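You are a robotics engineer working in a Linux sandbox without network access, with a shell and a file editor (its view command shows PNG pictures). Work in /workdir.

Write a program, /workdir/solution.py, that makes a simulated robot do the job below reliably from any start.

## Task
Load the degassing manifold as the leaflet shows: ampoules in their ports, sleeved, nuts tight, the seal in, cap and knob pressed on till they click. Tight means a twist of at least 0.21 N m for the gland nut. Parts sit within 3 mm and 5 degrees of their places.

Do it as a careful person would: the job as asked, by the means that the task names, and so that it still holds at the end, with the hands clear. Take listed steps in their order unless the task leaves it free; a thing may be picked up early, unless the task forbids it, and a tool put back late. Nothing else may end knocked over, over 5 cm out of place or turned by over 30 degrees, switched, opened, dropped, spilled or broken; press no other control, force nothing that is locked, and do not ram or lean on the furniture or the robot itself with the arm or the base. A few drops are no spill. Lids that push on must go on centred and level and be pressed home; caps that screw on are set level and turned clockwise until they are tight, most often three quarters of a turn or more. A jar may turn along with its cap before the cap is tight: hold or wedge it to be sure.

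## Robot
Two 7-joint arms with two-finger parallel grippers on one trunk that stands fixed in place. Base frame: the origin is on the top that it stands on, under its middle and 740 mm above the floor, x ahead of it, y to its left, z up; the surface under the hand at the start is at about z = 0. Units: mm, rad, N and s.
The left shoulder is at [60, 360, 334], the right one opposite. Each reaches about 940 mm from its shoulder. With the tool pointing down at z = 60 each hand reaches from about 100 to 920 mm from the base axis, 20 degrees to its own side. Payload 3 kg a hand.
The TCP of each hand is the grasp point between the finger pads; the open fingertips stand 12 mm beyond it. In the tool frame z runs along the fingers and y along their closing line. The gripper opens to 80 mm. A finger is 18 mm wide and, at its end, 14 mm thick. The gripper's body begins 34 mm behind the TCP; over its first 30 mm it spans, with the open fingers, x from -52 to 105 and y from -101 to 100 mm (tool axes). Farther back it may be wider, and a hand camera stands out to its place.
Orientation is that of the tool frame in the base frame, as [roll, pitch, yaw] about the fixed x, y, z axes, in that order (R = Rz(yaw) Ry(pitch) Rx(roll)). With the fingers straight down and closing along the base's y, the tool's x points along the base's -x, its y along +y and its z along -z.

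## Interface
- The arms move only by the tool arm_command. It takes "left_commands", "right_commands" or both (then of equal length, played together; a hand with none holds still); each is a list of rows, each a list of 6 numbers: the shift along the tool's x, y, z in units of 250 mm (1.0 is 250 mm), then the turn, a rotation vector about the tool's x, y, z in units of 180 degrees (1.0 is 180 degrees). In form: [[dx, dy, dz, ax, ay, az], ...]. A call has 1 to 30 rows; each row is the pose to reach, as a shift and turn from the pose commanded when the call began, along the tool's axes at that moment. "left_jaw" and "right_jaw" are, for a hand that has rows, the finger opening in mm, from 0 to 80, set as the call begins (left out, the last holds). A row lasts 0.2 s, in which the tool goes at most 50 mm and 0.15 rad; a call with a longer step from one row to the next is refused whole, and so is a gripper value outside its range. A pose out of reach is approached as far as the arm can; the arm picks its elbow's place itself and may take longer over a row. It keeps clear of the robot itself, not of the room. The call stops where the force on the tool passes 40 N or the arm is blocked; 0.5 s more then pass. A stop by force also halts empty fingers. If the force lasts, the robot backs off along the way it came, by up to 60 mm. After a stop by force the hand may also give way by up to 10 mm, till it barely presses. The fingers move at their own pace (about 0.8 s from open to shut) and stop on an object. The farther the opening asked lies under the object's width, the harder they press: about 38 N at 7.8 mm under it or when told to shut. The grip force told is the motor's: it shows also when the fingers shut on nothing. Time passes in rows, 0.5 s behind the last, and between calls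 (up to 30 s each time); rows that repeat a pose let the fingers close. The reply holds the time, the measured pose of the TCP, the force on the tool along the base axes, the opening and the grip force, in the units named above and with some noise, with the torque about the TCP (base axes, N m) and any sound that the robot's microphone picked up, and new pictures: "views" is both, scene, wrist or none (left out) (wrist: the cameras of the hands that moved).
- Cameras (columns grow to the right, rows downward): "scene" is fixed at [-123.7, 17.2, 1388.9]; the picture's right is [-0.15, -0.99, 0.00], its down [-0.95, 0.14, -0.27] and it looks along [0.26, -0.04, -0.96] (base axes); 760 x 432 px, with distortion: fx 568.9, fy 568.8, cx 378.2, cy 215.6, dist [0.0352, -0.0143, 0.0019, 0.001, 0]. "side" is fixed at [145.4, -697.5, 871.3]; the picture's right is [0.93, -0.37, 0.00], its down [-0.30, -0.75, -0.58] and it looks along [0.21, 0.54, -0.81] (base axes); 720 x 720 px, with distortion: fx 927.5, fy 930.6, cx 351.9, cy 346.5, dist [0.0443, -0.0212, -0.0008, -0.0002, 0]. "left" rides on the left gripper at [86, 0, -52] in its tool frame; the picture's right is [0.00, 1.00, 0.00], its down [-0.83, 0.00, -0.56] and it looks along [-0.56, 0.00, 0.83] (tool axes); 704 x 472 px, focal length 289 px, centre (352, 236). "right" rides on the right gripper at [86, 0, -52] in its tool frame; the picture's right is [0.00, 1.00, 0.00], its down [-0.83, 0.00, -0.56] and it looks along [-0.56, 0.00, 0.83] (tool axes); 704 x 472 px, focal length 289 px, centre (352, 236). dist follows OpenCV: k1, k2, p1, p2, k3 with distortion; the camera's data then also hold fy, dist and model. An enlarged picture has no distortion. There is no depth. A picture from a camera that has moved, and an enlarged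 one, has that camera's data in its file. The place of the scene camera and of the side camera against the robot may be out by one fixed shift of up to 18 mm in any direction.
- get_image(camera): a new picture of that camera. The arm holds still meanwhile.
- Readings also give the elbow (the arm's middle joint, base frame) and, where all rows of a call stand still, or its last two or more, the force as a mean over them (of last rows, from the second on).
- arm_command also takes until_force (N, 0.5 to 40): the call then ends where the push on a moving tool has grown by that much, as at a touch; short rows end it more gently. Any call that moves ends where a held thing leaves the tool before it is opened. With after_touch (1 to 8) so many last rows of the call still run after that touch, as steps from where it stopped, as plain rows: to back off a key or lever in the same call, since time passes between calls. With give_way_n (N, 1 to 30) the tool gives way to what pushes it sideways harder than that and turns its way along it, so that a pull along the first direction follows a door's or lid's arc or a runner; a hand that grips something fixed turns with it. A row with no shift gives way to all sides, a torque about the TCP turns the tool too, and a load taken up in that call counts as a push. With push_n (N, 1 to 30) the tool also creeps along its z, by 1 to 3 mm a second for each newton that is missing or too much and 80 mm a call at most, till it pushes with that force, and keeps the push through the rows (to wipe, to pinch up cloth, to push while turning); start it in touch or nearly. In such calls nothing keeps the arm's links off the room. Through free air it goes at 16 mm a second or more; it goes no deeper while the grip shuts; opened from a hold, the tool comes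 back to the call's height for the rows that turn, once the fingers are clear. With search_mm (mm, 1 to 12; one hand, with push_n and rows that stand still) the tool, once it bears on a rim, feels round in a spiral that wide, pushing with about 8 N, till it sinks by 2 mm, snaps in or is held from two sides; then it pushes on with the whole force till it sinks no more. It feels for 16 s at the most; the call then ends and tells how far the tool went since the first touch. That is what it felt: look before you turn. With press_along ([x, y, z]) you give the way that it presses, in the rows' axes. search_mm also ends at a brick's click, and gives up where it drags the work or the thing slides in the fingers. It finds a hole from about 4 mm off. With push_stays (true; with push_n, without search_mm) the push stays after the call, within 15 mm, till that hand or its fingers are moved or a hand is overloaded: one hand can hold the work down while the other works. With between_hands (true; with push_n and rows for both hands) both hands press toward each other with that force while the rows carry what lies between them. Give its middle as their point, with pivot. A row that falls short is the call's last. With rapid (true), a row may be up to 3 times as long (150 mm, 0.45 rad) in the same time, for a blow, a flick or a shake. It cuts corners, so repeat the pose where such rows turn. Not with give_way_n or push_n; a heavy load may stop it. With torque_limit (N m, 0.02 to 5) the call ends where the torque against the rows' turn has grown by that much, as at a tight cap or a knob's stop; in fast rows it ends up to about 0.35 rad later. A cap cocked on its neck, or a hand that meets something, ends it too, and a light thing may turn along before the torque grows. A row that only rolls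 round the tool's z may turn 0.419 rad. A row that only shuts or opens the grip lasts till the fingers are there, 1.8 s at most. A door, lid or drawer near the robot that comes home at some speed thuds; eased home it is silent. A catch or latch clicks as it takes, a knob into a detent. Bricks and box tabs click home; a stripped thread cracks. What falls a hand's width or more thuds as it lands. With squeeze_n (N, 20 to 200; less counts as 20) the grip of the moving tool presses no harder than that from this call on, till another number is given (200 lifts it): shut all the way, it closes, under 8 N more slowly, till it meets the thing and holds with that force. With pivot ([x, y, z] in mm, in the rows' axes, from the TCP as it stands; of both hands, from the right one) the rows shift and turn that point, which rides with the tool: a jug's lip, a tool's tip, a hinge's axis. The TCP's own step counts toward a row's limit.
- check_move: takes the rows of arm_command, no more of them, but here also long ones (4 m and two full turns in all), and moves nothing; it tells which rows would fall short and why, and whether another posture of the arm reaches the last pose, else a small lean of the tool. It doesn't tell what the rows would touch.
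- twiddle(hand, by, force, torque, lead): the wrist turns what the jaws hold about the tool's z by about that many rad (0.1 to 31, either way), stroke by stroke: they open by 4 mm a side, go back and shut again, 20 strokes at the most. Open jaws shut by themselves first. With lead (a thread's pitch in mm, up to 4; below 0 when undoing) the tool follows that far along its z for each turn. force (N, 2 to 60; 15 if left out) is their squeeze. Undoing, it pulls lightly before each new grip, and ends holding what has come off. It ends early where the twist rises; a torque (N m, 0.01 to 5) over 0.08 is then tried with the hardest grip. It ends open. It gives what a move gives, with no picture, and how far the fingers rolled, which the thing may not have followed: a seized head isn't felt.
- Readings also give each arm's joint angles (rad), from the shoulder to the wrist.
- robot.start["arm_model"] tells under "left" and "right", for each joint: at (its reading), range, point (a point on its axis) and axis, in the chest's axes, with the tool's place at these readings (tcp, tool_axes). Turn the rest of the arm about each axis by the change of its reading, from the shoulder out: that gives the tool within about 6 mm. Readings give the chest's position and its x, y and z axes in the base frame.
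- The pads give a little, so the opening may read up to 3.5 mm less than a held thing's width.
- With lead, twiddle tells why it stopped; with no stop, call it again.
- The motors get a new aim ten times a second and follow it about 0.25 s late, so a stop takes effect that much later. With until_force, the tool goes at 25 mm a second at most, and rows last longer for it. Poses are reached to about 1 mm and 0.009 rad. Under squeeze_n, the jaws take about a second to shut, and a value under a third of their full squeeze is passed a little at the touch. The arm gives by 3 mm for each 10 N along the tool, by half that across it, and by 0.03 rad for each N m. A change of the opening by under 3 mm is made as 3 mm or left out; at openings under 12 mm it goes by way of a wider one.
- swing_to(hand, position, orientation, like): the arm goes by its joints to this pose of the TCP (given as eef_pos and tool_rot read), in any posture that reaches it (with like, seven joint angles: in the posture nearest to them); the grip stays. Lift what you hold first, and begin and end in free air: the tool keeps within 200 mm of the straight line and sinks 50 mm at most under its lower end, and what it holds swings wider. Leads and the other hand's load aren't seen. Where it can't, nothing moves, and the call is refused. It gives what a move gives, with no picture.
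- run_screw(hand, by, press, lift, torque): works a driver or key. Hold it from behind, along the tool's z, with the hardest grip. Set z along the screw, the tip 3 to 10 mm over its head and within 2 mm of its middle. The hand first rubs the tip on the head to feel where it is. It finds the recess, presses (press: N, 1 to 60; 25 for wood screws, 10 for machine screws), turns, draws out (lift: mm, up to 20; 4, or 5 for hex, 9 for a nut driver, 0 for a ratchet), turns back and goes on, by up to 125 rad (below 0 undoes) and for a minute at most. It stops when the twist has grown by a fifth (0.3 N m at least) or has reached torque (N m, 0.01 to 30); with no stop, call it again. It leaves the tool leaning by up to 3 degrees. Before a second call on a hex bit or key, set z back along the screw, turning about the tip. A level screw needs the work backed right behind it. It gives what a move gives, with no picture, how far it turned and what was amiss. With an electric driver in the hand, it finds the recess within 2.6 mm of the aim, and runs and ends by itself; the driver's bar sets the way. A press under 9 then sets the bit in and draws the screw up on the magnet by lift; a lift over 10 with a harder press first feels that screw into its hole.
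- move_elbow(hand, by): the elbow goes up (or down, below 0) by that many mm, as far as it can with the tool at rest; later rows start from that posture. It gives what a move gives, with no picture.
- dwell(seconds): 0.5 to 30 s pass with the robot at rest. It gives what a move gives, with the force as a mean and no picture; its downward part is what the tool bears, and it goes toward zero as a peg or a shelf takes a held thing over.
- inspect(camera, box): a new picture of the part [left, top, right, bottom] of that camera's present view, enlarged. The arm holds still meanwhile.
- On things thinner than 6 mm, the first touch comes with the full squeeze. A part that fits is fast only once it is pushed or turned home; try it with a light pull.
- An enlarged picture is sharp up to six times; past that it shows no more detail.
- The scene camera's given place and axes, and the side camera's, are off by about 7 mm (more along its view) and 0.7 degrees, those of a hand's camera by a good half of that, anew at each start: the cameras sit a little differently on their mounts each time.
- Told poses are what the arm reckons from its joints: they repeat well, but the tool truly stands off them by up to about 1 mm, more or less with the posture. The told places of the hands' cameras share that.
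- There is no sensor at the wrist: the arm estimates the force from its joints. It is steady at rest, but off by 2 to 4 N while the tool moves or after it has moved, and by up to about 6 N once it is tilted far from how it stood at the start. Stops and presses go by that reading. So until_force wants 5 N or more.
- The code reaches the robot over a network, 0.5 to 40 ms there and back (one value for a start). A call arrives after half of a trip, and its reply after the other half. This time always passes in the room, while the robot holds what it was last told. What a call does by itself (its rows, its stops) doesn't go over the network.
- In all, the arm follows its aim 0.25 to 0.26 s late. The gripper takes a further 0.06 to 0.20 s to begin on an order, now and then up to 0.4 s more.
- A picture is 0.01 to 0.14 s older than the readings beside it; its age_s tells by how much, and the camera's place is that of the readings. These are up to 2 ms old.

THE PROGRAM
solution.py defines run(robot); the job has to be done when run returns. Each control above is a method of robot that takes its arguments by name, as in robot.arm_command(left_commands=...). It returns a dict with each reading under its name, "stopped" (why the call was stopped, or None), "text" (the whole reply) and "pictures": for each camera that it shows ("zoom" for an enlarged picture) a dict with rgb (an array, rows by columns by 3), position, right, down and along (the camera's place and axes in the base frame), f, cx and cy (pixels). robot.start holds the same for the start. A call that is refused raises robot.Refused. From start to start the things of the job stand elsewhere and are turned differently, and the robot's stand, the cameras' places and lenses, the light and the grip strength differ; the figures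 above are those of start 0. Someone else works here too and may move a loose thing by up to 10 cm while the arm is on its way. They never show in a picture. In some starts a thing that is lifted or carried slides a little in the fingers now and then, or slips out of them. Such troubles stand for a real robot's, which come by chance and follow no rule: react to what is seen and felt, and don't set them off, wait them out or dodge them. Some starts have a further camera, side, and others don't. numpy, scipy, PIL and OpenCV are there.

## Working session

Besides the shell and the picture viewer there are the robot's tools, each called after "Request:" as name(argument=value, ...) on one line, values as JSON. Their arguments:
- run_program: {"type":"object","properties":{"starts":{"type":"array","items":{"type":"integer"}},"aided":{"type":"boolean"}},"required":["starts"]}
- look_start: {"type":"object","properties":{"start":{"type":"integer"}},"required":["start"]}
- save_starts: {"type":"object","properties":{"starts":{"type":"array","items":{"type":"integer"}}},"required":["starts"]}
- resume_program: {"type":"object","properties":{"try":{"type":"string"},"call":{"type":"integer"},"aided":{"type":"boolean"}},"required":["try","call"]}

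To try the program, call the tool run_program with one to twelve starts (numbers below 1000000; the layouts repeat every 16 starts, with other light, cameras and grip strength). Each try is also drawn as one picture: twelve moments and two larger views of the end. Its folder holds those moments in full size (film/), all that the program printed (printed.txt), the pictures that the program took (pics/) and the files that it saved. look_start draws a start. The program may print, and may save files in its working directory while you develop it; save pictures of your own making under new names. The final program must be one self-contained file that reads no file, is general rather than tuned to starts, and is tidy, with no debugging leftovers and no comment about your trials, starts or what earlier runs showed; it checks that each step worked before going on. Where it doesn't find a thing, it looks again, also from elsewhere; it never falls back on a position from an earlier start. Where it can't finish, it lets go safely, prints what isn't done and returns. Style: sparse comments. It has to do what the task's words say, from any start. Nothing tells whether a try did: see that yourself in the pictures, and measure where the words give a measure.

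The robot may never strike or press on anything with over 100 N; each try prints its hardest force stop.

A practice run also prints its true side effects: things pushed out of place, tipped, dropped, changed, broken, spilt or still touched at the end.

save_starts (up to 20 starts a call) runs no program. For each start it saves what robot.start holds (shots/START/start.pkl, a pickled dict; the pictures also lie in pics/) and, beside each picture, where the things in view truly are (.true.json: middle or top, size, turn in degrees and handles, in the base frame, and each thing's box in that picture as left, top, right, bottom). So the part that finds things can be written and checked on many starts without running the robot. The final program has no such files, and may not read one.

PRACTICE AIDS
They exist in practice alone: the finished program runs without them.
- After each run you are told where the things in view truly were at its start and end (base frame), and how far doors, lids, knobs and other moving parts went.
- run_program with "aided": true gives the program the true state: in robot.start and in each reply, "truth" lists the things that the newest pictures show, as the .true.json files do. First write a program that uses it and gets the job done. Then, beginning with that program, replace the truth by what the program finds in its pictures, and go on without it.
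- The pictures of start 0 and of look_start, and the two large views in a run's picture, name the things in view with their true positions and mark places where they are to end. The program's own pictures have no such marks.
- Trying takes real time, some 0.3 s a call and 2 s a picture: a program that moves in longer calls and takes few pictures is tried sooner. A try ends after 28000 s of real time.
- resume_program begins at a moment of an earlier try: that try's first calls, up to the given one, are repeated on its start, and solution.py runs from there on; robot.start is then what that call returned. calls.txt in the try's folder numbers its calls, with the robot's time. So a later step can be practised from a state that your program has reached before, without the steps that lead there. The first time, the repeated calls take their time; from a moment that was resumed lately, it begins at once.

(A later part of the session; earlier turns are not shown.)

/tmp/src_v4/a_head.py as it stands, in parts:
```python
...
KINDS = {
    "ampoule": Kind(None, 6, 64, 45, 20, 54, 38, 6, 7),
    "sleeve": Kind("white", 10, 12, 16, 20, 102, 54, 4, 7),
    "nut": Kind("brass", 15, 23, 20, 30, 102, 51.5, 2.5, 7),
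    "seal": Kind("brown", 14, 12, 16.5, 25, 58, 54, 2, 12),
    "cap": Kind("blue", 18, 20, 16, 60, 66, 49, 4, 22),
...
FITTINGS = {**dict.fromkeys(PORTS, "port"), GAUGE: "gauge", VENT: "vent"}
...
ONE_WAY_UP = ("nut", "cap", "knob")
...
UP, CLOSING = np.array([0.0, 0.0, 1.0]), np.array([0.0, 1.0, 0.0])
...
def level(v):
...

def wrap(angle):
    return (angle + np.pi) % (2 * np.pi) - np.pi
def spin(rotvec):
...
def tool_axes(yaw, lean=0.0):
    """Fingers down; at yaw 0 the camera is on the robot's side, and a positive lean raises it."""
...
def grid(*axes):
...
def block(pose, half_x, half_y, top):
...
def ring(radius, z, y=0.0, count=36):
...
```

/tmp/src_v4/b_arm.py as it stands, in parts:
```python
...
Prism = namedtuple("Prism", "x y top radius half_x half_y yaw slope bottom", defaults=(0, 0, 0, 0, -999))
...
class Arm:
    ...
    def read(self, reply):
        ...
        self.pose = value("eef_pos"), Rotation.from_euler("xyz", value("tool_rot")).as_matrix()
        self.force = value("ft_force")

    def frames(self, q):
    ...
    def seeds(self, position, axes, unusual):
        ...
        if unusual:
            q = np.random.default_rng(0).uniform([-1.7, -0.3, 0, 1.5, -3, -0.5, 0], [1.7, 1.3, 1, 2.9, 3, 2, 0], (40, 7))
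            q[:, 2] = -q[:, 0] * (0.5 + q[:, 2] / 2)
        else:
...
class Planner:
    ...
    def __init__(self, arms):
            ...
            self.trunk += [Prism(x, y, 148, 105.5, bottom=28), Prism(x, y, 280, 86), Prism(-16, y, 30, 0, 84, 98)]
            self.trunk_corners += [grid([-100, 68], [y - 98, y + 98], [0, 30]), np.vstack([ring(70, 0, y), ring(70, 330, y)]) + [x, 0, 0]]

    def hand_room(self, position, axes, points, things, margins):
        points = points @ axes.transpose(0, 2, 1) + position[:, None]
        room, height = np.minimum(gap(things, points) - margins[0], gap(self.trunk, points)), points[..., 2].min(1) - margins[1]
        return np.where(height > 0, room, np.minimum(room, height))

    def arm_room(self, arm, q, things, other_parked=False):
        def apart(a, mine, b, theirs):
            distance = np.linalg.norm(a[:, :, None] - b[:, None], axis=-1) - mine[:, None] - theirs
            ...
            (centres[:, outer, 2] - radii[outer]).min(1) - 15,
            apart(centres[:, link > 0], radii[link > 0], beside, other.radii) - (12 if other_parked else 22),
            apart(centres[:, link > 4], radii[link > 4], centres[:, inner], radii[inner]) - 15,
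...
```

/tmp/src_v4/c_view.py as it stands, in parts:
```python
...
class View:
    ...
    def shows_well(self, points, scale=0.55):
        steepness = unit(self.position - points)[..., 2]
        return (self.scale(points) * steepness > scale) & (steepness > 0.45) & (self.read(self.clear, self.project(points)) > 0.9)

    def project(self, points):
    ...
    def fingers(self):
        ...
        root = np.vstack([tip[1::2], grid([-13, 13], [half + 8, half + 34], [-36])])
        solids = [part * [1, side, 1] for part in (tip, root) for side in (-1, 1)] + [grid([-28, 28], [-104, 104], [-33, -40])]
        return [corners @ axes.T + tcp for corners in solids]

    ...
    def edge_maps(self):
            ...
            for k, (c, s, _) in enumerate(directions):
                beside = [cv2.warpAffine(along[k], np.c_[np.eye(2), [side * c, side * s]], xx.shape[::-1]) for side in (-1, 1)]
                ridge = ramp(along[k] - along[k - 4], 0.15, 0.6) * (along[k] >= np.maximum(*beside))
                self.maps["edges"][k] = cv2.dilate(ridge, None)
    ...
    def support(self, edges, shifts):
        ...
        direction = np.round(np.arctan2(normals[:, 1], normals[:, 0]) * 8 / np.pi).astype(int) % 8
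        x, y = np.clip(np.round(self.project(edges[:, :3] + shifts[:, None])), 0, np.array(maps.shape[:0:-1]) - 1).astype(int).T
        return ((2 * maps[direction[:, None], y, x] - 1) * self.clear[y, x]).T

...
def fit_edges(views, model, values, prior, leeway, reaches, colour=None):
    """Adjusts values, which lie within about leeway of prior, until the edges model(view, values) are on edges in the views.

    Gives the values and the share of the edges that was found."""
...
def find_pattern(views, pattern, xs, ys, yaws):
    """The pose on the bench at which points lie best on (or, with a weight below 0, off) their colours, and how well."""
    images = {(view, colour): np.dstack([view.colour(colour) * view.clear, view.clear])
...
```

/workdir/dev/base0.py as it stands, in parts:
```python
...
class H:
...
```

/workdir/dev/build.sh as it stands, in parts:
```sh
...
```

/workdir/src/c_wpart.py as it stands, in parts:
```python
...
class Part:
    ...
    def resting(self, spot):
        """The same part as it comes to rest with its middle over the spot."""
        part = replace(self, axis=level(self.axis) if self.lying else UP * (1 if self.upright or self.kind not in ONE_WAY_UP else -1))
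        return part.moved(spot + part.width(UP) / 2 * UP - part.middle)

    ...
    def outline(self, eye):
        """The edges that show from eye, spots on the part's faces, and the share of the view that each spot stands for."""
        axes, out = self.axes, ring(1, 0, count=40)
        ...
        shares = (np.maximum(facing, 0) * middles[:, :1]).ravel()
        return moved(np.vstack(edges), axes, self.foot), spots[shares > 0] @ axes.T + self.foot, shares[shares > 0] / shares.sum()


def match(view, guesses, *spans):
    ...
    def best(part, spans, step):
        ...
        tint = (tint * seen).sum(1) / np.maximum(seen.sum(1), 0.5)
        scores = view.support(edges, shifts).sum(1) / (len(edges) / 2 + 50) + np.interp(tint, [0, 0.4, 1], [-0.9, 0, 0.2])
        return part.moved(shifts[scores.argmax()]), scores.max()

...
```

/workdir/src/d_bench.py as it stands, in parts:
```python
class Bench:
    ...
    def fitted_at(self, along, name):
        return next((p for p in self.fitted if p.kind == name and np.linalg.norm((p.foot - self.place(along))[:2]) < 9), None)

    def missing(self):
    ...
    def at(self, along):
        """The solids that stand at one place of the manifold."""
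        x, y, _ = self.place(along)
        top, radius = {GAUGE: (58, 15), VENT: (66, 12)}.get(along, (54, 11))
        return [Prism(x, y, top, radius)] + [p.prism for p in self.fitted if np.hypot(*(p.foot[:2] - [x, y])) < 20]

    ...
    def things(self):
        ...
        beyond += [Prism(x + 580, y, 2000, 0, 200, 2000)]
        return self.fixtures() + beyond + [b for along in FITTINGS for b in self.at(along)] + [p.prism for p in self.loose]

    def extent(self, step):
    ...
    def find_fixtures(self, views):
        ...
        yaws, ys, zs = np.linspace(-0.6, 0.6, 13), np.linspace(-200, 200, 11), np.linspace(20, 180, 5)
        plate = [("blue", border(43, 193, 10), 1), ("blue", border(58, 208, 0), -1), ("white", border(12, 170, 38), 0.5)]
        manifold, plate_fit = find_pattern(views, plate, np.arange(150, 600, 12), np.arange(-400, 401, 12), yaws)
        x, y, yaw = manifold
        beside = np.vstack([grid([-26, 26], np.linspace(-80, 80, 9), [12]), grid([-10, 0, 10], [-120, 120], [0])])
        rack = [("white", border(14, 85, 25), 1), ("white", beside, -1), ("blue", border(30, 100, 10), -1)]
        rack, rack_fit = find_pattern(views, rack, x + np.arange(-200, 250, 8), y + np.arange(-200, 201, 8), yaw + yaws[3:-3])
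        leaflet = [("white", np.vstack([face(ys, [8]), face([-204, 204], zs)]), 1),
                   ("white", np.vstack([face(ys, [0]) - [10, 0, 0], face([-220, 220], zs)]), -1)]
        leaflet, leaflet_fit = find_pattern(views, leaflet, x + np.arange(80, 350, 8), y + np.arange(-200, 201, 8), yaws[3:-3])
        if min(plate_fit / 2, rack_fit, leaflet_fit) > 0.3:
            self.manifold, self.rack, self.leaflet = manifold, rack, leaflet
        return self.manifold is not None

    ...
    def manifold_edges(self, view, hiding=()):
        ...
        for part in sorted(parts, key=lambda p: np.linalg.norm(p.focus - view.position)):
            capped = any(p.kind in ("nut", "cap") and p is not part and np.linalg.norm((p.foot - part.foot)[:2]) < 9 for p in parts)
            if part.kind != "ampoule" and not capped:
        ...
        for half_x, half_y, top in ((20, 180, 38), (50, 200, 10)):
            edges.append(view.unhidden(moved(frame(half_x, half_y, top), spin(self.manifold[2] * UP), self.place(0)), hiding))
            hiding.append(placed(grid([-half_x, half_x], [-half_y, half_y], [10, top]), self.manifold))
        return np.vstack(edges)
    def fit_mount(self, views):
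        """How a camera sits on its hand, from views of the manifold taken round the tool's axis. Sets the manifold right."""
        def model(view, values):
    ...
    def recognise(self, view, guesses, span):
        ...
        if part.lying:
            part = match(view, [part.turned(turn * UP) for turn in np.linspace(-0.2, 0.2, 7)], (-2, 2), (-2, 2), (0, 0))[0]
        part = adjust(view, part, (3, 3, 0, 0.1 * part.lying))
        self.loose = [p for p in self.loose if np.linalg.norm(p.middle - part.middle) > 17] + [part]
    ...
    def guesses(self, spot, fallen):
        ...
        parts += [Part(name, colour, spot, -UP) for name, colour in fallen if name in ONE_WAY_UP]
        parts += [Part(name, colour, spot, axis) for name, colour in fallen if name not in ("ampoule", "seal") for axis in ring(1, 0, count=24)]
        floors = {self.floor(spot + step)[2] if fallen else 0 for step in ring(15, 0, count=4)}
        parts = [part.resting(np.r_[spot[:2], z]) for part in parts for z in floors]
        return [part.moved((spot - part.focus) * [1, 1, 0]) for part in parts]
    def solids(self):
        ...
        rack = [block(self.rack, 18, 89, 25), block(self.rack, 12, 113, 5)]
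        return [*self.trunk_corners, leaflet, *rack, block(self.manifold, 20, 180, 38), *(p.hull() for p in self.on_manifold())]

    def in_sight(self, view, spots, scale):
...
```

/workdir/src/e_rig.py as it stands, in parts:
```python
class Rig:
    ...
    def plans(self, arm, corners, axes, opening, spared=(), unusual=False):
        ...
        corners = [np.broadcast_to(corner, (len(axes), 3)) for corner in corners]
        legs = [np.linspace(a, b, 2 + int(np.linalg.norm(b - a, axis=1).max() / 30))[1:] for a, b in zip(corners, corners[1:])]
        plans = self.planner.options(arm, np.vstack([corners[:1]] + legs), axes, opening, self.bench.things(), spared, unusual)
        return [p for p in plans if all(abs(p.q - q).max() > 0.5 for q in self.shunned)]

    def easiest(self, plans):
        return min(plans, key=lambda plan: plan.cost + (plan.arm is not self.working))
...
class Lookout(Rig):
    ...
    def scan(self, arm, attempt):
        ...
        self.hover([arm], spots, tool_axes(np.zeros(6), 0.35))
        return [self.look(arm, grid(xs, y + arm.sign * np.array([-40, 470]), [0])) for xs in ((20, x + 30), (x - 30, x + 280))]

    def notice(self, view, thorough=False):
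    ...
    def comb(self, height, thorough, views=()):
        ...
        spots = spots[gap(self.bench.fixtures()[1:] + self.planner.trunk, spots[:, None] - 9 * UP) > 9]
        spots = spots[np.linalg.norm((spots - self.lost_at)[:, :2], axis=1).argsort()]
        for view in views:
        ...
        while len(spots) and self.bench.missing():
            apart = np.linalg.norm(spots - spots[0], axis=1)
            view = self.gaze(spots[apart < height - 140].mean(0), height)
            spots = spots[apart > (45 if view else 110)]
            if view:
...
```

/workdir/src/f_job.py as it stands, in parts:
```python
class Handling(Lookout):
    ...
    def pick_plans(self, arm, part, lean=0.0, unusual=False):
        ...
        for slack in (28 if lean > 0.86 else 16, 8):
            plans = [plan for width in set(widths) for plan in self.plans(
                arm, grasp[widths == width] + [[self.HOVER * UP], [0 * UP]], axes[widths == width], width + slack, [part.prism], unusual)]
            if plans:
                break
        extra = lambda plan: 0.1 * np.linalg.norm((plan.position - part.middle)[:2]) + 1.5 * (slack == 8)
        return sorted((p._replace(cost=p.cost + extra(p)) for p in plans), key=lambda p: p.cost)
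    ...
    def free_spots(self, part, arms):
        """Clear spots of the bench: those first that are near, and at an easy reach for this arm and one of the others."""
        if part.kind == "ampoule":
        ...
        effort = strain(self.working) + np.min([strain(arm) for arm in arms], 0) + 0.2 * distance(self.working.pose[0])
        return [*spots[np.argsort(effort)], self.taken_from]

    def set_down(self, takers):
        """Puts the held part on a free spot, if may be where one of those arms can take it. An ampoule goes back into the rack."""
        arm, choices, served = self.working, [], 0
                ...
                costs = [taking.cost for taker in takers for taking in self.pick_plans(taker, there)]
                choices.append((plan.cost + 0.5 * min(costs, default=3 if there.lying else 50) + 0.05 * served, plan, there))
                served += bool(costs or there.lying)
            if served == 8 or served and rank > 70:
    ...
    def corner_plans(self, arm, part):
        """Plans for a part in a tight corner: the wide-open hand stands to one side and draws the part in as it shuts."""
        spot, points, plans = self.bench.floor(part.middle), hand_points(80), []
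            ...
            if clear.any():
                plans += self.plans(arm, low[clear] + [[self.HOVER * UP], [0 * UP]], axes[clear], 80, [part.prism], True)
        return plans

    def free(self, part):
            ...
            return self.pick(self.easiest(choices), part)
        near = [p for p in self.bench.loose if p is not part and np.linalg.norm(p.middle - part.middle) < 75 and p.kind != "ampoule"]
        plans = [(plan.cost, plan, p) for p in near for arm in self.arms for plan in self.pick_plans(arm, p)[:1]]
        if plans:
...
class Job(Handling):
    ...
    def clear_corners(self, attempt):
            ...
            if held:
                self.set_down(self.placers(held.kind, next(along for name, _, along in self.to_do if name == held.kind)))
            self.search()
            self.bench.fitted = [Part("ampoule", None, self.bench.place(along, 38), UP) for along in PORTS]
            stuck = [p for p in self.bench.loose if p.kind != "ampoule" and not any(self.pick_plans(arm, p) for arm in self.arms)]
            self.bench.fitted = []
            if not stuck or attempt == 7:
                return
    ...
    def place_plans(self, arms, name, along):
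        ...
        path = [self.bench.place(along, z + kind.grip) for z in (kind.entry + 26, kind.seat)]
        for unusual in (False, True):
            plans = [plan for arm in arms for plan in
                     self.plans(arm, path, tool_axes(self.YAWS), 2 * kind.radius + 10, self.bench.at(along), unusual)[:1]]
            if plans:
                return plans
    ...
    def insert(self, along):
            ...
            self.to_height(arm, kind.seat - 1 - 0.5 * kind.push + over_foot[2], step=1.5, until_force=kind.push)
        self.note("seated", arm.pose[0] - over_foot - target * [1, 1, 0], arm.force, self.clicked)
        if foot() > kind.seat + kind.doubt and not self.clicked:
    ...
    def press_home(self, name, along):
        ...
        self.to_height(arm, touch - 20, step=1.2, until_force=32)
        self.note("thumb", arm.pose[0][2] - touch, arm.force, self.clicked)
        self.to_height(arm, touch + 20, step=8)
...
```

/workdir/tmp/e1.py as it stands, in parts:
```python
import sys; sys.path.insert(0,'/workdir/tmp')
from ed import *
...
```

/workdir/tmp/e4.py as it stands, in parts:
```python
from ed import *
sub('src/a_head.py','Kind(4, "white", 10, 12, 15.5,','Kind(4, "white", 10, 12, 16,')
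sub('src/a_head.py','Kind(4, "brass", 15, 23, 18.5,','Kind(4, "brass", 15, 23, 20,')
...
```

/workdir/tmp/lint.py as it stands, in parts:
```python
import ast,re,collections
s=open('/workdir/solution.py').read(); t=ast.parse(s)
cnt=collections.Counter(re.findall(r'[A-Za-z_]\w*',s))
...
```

```bash
cd /workdir && cat > tmp/e2.py <<'EOF'
import sys; sys.path.insert(0,'/workdir/tmp')
from ed import *
B,C,W,D,E,F=['src/'+n for n in 'b_arm.py c_view.py c_wpart.py d_bench.py e_rig.py f_job.py'.split()]
sub(B,'''        self.force = value("ft_force")\n''','')
sub(B,'''            q = np.random.default_rng(0).uniform([-1.7, -0.3, 0, 1.5, -3, -0.5, 0], [1.7, 1.3, 1, 2.9, 3, 2, 0], (40, 7))
''','''            low, high = [-1.7, -0.3, 0, 1.5, -3, -0.5, 0], [1.7, 1.3, 1, 2.9, 3, 2, 0]
            q = np.random.default_rng(0).uniform(low, high, (40, 7))
''')
sub(B,'''            self.trunk_corners += [grid([-100, 68], [y - 98, y + 98], [0, 30]), np.vstack([ring(70, 0, y), ring(70, 330, y)]) + [x, 0, 0]]
''','''            column = np.vstack([ring(70, 0, y), ring(70, 330, y)]) + [x, 0, 0]
            self.trunk_corners += [grid([-100, 68], [y - 98, y + 98], [0, 30]), column]
''')
sub(B,'''        room, height = np.minimum(gap(things, points) - margins[0], gap(self.trunk, points)), points[..., 2].min(1) - margins[1]
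''','''        room = np.minimum(gap(things, points) - margins[0], gap(self.trunk, points))
        height = points[..., 2].min(1) - margins[1]
''')
sub(C,'''        return (self.scale(points) * steepness > scale) & (steepness > 0.45) & (self.read(self.clear, self.project(points)) > 0.9)
''','''        clear = self.read(self.clear, self.project(points)) > 0.9
        return (self.scale(points) * steepness > scale) & (steepness > 0.45) & clear
''')
sub(C,'''        solids = [part * [1, side, 1] for part in (tip, root) for side in (-1, 1)] + [grid([-28, 28], [-104, 104], [-33, -40])]
''','''        palm = grid([-28, 28], [-104, 104], [-33, -40])
        solids = [part * [1, side, 1] for part in (tip, root) for side in (-1, 1)] + [palm]
''')
sub(C,'''                beside = [cv2.warpAffine(along[k], np.c_[np.eye(2), [side * c, side * s]], xx.shape[::-1]) for side in (-1, 1)]
''','''                steps = [np.c_[np.eye(2), [side * c, side * s]] for side in (-1, 1)]
                beside = [cv2.warpAffine(along[k], step, xx.shape[::-1]) for step in steps]
''')
sub(C,'''        x, y = np.clip(np.round(self.project(edges[:, :3] + shifts[:, None])), 0, np.array(maps.shape[:0:-1]) - 1).astype(int).T
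''','''        pixels = np.round(self.project(edges[:, :3] + shifts[:, None]))
        x, y = np.clip(pixels, 0, np.array(maps.shape[:0:-1]) - 1).astype(int).T
''')
sub(C,'''"""Adjusts values, which lie within about leeway of prior, until the edges model(view, values) are on edges in the views.
''','''"""Adjusts values, within about leeway of prior, until the edges model(view, values) are on edges in the views.
''')
sub(C,'''"""The pose on the bench at which points lie best on (or, with a weight below 0, off) their colours, and how well."""''',
 '''"""The pose on the bench at which points lie best on their colours (off them, if weighted below 0), and its score."""''')
sub(C,'''at which points lie best on their colours (off them, if weighted below 0), and its score."""''','''that puts points best on their colours (off them, if weighted below 0), and its score."""''')
sub(W,'''        part = replace(self, axis=level(self.axis) if self.lying else UP * (1 if self.upright or self.kind not in ONE_WAY_UP else -1))
''','''        inverted = not self.upright and self.kind in ONE_WAY_UP
        part = replace(self, axis=level(self.axis) if self.lying else UP * (-1 if inverted else 1))
''')
sub(W,'''spots on the part's faces, and the share of the view that each spot stands for."""''','''spots on the part's faces, and the share of the view that each stands for."""''')
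sub(W,'''        return moved(np.vstack(edges), axes, self.foot), spots[shares > 0] @ axes.T + self.foot, shares[shares > 0] / shares.sum()
''','''        spots, shares = spots[shares > 0], shares[shares > 0]
        return moved(np.vstack(edges), axes, self.foot), spots @ axes.T + self.foot, shares / shares.sum()
''')
sub(W,'''        scores = view.support(edges, shifts).sum(1) / (len(edges) / 2 + 50) + np.interp(tint, [0, 0.4, 1], [-0.9, 0, 0.2])
''','''        shape = view.support(edges, shifts).sum(1) / (len(edges) / 2 + 50)
        scores = shape + np.interp(tint, [0, 0.4, 1], [-0.9, 0, 0.2])
''')
sub(D,'''        return next((p for p in self.fitted if p.kind == name and np.linalg.norm((p.foot - self.place(along))[:2]) < 9), None)
''','''        return next((p for p in self.fitted if p.kind == name and apart(p.foot, self.place(along)) < 9), None)
''')
sub(D,'''[p.prism for p in self.fitted if np.hypot(*(p.foot[:2] - [x, y])) < 20]''','''[p.prism for p in self.fitted if apart(p.foot, spot) < 20]''')
sub(D,'''        x, y, _ = self.place(along)
        top, radius''','''        spot = self.place(along)
        top, radius''')
sub(D,'return [Prism(x, y, top, radius)] +','return [Prism(*spot[:2], top, radius)] +')
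sub(D,'''        return self.fixtures() + beyond + [b for along in FITTINGS for b in self.at(along)] + [p.prism for p in self.loose]
''','''        load = [b for along in FITTINGS for b in self.at(along)]
        return self.fixtures() + beyond + load + [p.prism for p in self.loose]
''')
between(D,'''        plate = [("blue", border(43''','''        if min(plate_fit''','''        plate = [("blue", border(43, 193, 10), 1), ("blue", border(58, 208, 0), -1),
                 ("white", border(12, 170, 38), 0.5)]
        manifold, plate_fit = find_pattern(views, plate, np.arange(150, 600, 12), np.arange(-400, 401, 12), yaws)
        x, y, yaw = manifold
        abreast, turns = y + np.arange(-200, 201, 8), yaws[3:-3]
        beside = np.vstack([grid([-26, 26], np.linspace(-80, 80, 9), [12]), grid([-10, 0, 10], [-120, 120], [0])])
        rack = [("white", border(14, 85, 25), 1), ("white", beside, -1), ("blue", border(30, 100, 10), -1)]
        rack, rack_fit = find_pattern(views, rack, x + np.arange(-200, 250, 8), abreast, yaw + turns)
        leaflet = [("white", np.vstack([face(ys, [8]), face([-204, 204], zs)]), 1),
                   ("white", np.vstack([face(ys, [0]) - [10, 0, 0], face([-220, 220], zs)]), -1)]
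        leaflet, leaflet_fit = find_pattern(views, leaflet, x + np.arange(80, 350, 8), abreast, turns)
''')
sub(D,'''capped = any(p.kind in ("nut", "cap") and p is not part and np.linalg.norm((p.foot - part.foot)[:2]) < 9 for p in parts)''',
 '''capped = any(p.kind in ("nut", "cap") and p is not part and apart(p.foot, part.foot) < 9 for p in parts)''')
sub(D,'''            edges.append(view.unhidden(moved(frame(half_x, half_y, top), spin(self.manifold[2] * UP), self.place(0)), hiding))
''','''            border = moved(frame(half_x, half_y, top), spin(self.manifold[2] * UP), self.place(0))
            edges.append(view.unhidden(border, hiding))
''')
sub(D,'''"""How a camera sits on its hand, from views of the manifold taken round the tool's axis. Sets the manifold right."""''',
 '''"""How a camera sits on its hand, from views taken round the tool's axis. Also sets the manifold right."""''')
sub(D,'''            part = match(view, [part.turned(turn * UP) for turn in np.linspace(-0.2, 0.2, 7)], (-2, 2), (-2, 2), (0, 0))[0]
''','''            turned = [part.turned(turn * UP) for turn in np.linspace(-0.2, 0.2, 7)]
            part = match(view, turned, (-2, 2), (-2, 2), (0, 0))[0]
''')
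sub(D,'''        parts += [Part(name, colour, spot, axis) for name, colour in fallen if name not in ("ampoule", "seal") for axis in ring(1, 0, count=24)]
''','''        parts += [Part(name, colour, spot, axis) for name, colour in fallen if name not in ("ampoule", "seal")
                  for axis in ring(1, 0, count=24)]
''')
sub(D,'''        return [*self.trunk_corners, leaflet, *rack, block(self.manifold, 20, 180, 38), *(p.hull() for p in self.on_manifold())]
''','''        manifold = [block(self.manifold, 20, 180, 38)] + [p.hull() for p in self.on_manifold()]
        return [*self.trunk_corners, leaflet, *rack, *manifold]
''')
between(E,'''        legs = [np.linspace(a, b, 2 + int(''','''        return [p for p in plans if all(''','''        legs = [np.linspace(a, b, 2 + int(np.linalg.norm(b - a, axis=1).max() / 30))[1:]
                for a, b in zip(corners, corners[1:])]
        path = np.vstack([corners[:1]] + legs)
        plans = self.planner.options(arm, path, axes, opening, self.bench.things(), spared, unusual)
''')
sub(E,'''        return [self.look(arm, grid(xs, y + arm.sign * np.array([-40, 470]), [0])) for xs in ((20, x + 30), (x - 30, x + 280))]
''','''        ys = y + arm.sign * np.array([-40, 470])
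        return [self.look(arm, grid(xs, ys, [0])) for xs in ((20, x + 30), (x - 30, x + 280))]
''')
sub(E,'''spots = spots[np.linalg.norm((spots - self.lost_at)[:, :2], axis=1).argsort()]''','''spots = spots[apart(spots, self.lost_at).argsort()]''')
sub(E,'''            apart = np.linalg.norm(spots - spots[0], axis=1)
            view = self.gaze(spots[apart < height - 140].mean(0), height)
            spots = spots[apart > (45 if view else 110)]''','''            distance = apart(spots, spots[0])
            view = self.gaze(spots[distance < height - 140].mean(0), height)
            spots = spots[distance > (45 if view else 110)]''')
sub(B,'        def apart(a, mine, b, theirs):','        def between(a, mine, b, theirs):')
s=open('/workdir/'+B).read(); assert s.count('            apart(centres')==3; open('/workdir/'+B,'w').write(s.replace('            apart(centres','            between(centres'))
sub('src/a_head.py','''def wrap(angle):''','''def apart(a, b):
    """Distance as seen from above."""
    return np.linalg.norm((a - b)[..., :2], axis=-1)


def wrap(angle):''')
sub(F,'''            plans = [plan for width in set(widths) for plan in self.plans(
                arm, grasp[widths == width] + [[self.HOVER * UP], [0 * UP]], axes[widths == width], width + slack, [part.prism], unusual)]
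''','''            plans = []
            for width in set(widths):
                path = grasp[widths == width] + [[self.HOVER * UP], [0 * UP]]
                plans += self.plans(arm, path, axes[widths == width], width + slack, [part.prism], unusual)
''')
sub(F,'0.1 * np.linalg.norm((plan.position - part.middle)[:2])','0.1 * apart(plan.position, part.middle)')
between(F,'''        """Clear spots of the bench''','''        return [*spots[np.argsort''','''        """Clear spots of the bench: those first that are near, and easy to reach for this arm and one of the others."""
        if part.kind == "ampoule":
            return [self.taken_from]
        spots = self.bench.place(0) + grid(np.arange(-200, 261, 25), np.arange(-425, 426, 25), [0])
        things = self.bench.things() + self.planner.trunk
        spots = spots[gap(things, spots[:, None] + 5 * UP, KINDS[part.kind].radius) > 39]
        strain = lambda arm: np.maximum(abs(apart(spots, arm.shoulder) - 490) - 60, 0)
        effort = strain(self.working) + np.min([strain(arm) for arm in arms], 0)
        effort += 0.2 * apart(spots, self.working.pose[0])
''')
sub(F,'''"""Puts the held part on a free spot, if may be where one of those arms can take it. An ampoule goes back into the rack."""''',
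 '''"""Puts the held part on a free spot, best where one of those arms can take it; an ampoule, into the rack."""''')
sub(F,'''                choices.append((plan.cost + 0.5 * min(costs, default=3 if there.lying else 50) + 0.05 * served, plan, there))
''','''                retaking = min(costs, default=3 if there.lying else 50)
                choices.append((plan.cost + 0.5 * retaking + 0.05 * served, plan, there))
''')
sub(F,'''"""Plans for a part in a tight corner: the wide-open hand stands to one side and draws the part in as it shuts."""''',
 '''"""Plans for a part in a tight corner: the wide-open hand stands to one side and draws it in as it shuts."""''')
sub(F,'''                plans += self.plans(arm, low[clear] + [[self.HOVER * UP], [0 * UP]], axes[clear], 80, [part.prism], True)
''','''                path = low[clear] + [[self.HOVER * UP], [0 * UP]]
                plans += self.plans(arm, path, axes[clear], 80, [part.prism], True)
''')
sub(F,'''        near = [p for p in self.bench.loose if p is not part and np.linalg.norm(p.middle - part.middle) < 75 and p.kind != "ampoule"]
''','''        near = [p for p in self.bench.loose if p is not part and p.kind != "ampoule" and apart(p.middle, part.middle) < 75]
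'''.replace('''if p is not part and p.kind != "ampoule" and apart(p.middle, part.middle) < 75]''','''
                if p is not part and p.kind != "ampoule" and apart(p.middle, part.middle) < 75]''').replace('loose \n','loose\n'))
sub(F,'''                self.set_down(self.placers(held.kind, next(along for name, _, along in self.to_do if name == held.kind)))
''','''                place = next(along for name, _, along in self.to_do if name == held.kind)
                self.set_down(self.placers(held.kind, place))
''')
sub(F,'''            stuck = [p for p in self.bench.loose if p.kind != "ampoule" and not any(self.pick_plans(arm, p) for arm in self.arms)]
''','''            stuck = [p for p in self.bench.loose
                     if p.kind != "ampoule" and not any(self.pick_plans(arm, p) for arm in self.arms)]
''')
sub(F,'''        for unusual in (False, True):
            plans = [plan for arm in arms for plan in
                     self.plans(arm, path, tool_axes(self.YAWS), 2 * kind.radius + 10, self.bench.at(along), unusual)[:1]]
''','''        axes, opening = tool_axes(self.YAWS), 2 * kind.radius + 10
        for unusual in (False, True):
            plans = [plan for arm in arms
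                     for plan in self.plans(arm, path, axes, opening, self.bench.at(along), unusual)[:1]]
''')
sub(F,'''target * [1, 1, 0], arm.force, self.clicked)''','''target * [1, 1, 0], self.robot.last[arm.side + "_ft_force"], self.clicked)''')
sub(F,'''touch, arm.force, self.clicked)''','''touch, self.robot.last[arm.side + "_ft_force"], self.clicked)''')
EOF
python3 tmp/e2.py && bash dev/build.sh && python3 tmp/lint.py; grep -n "apart" solution.py | cut -c1-150
```

```text
1616 solution.py
unused def run
unused var withdraw attempt
60:def apart(a, b):
747:        return next((p for p in self.fitted if p.kind == name and apart(p.foot, self.place(along)) < 9), None)
761:        return [Prism(*spot[:2], top, radius)] + [p.prism for p in self.fitted if apart(p.foot, spot) < 20]
823:            capped = any(p.kind in ("nut", "cap") and p is not part and apart(p.foot, part.foot) < 9 for p in parts)
1208:        spots = spots[apart(spots, self.lost_at).argsort()]
1212:            distance = apart(spots, spots[0])
1266:        extra = lambda plan: 0.1 * apart(plan.position, part.middle) + 1.5 * (slack == 8)
1326:        strain = lambda arm: np.maximum(abs(apart(spots, arm.shoulder) - 490) - 60, 0)
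1328:        effort += 0.2 * apart(spots, self.working.pose[0])
1399:                if p is not part and p.kind != "ampoule" and apart(p.middle, part.middle) < 75]
```

```bash
cd /workdir && bash dev/build.sh log && (timeout 500 python3 dev/mock.py n 0 9 10 2>&1 | tail -5)
```

```text
1676 solution.py
0 True sim 759 cpu 22 mishaps 0 gazes 0 free 3 sweep 0 events 0
9 True sim 732 cpu 35 mishaps 1 gazes 0 free 6 sweep 0 events 0
10 True sim 1013 cpu 46 mishaps 1 gazes 0 free 9 sweep 0 events 0
```

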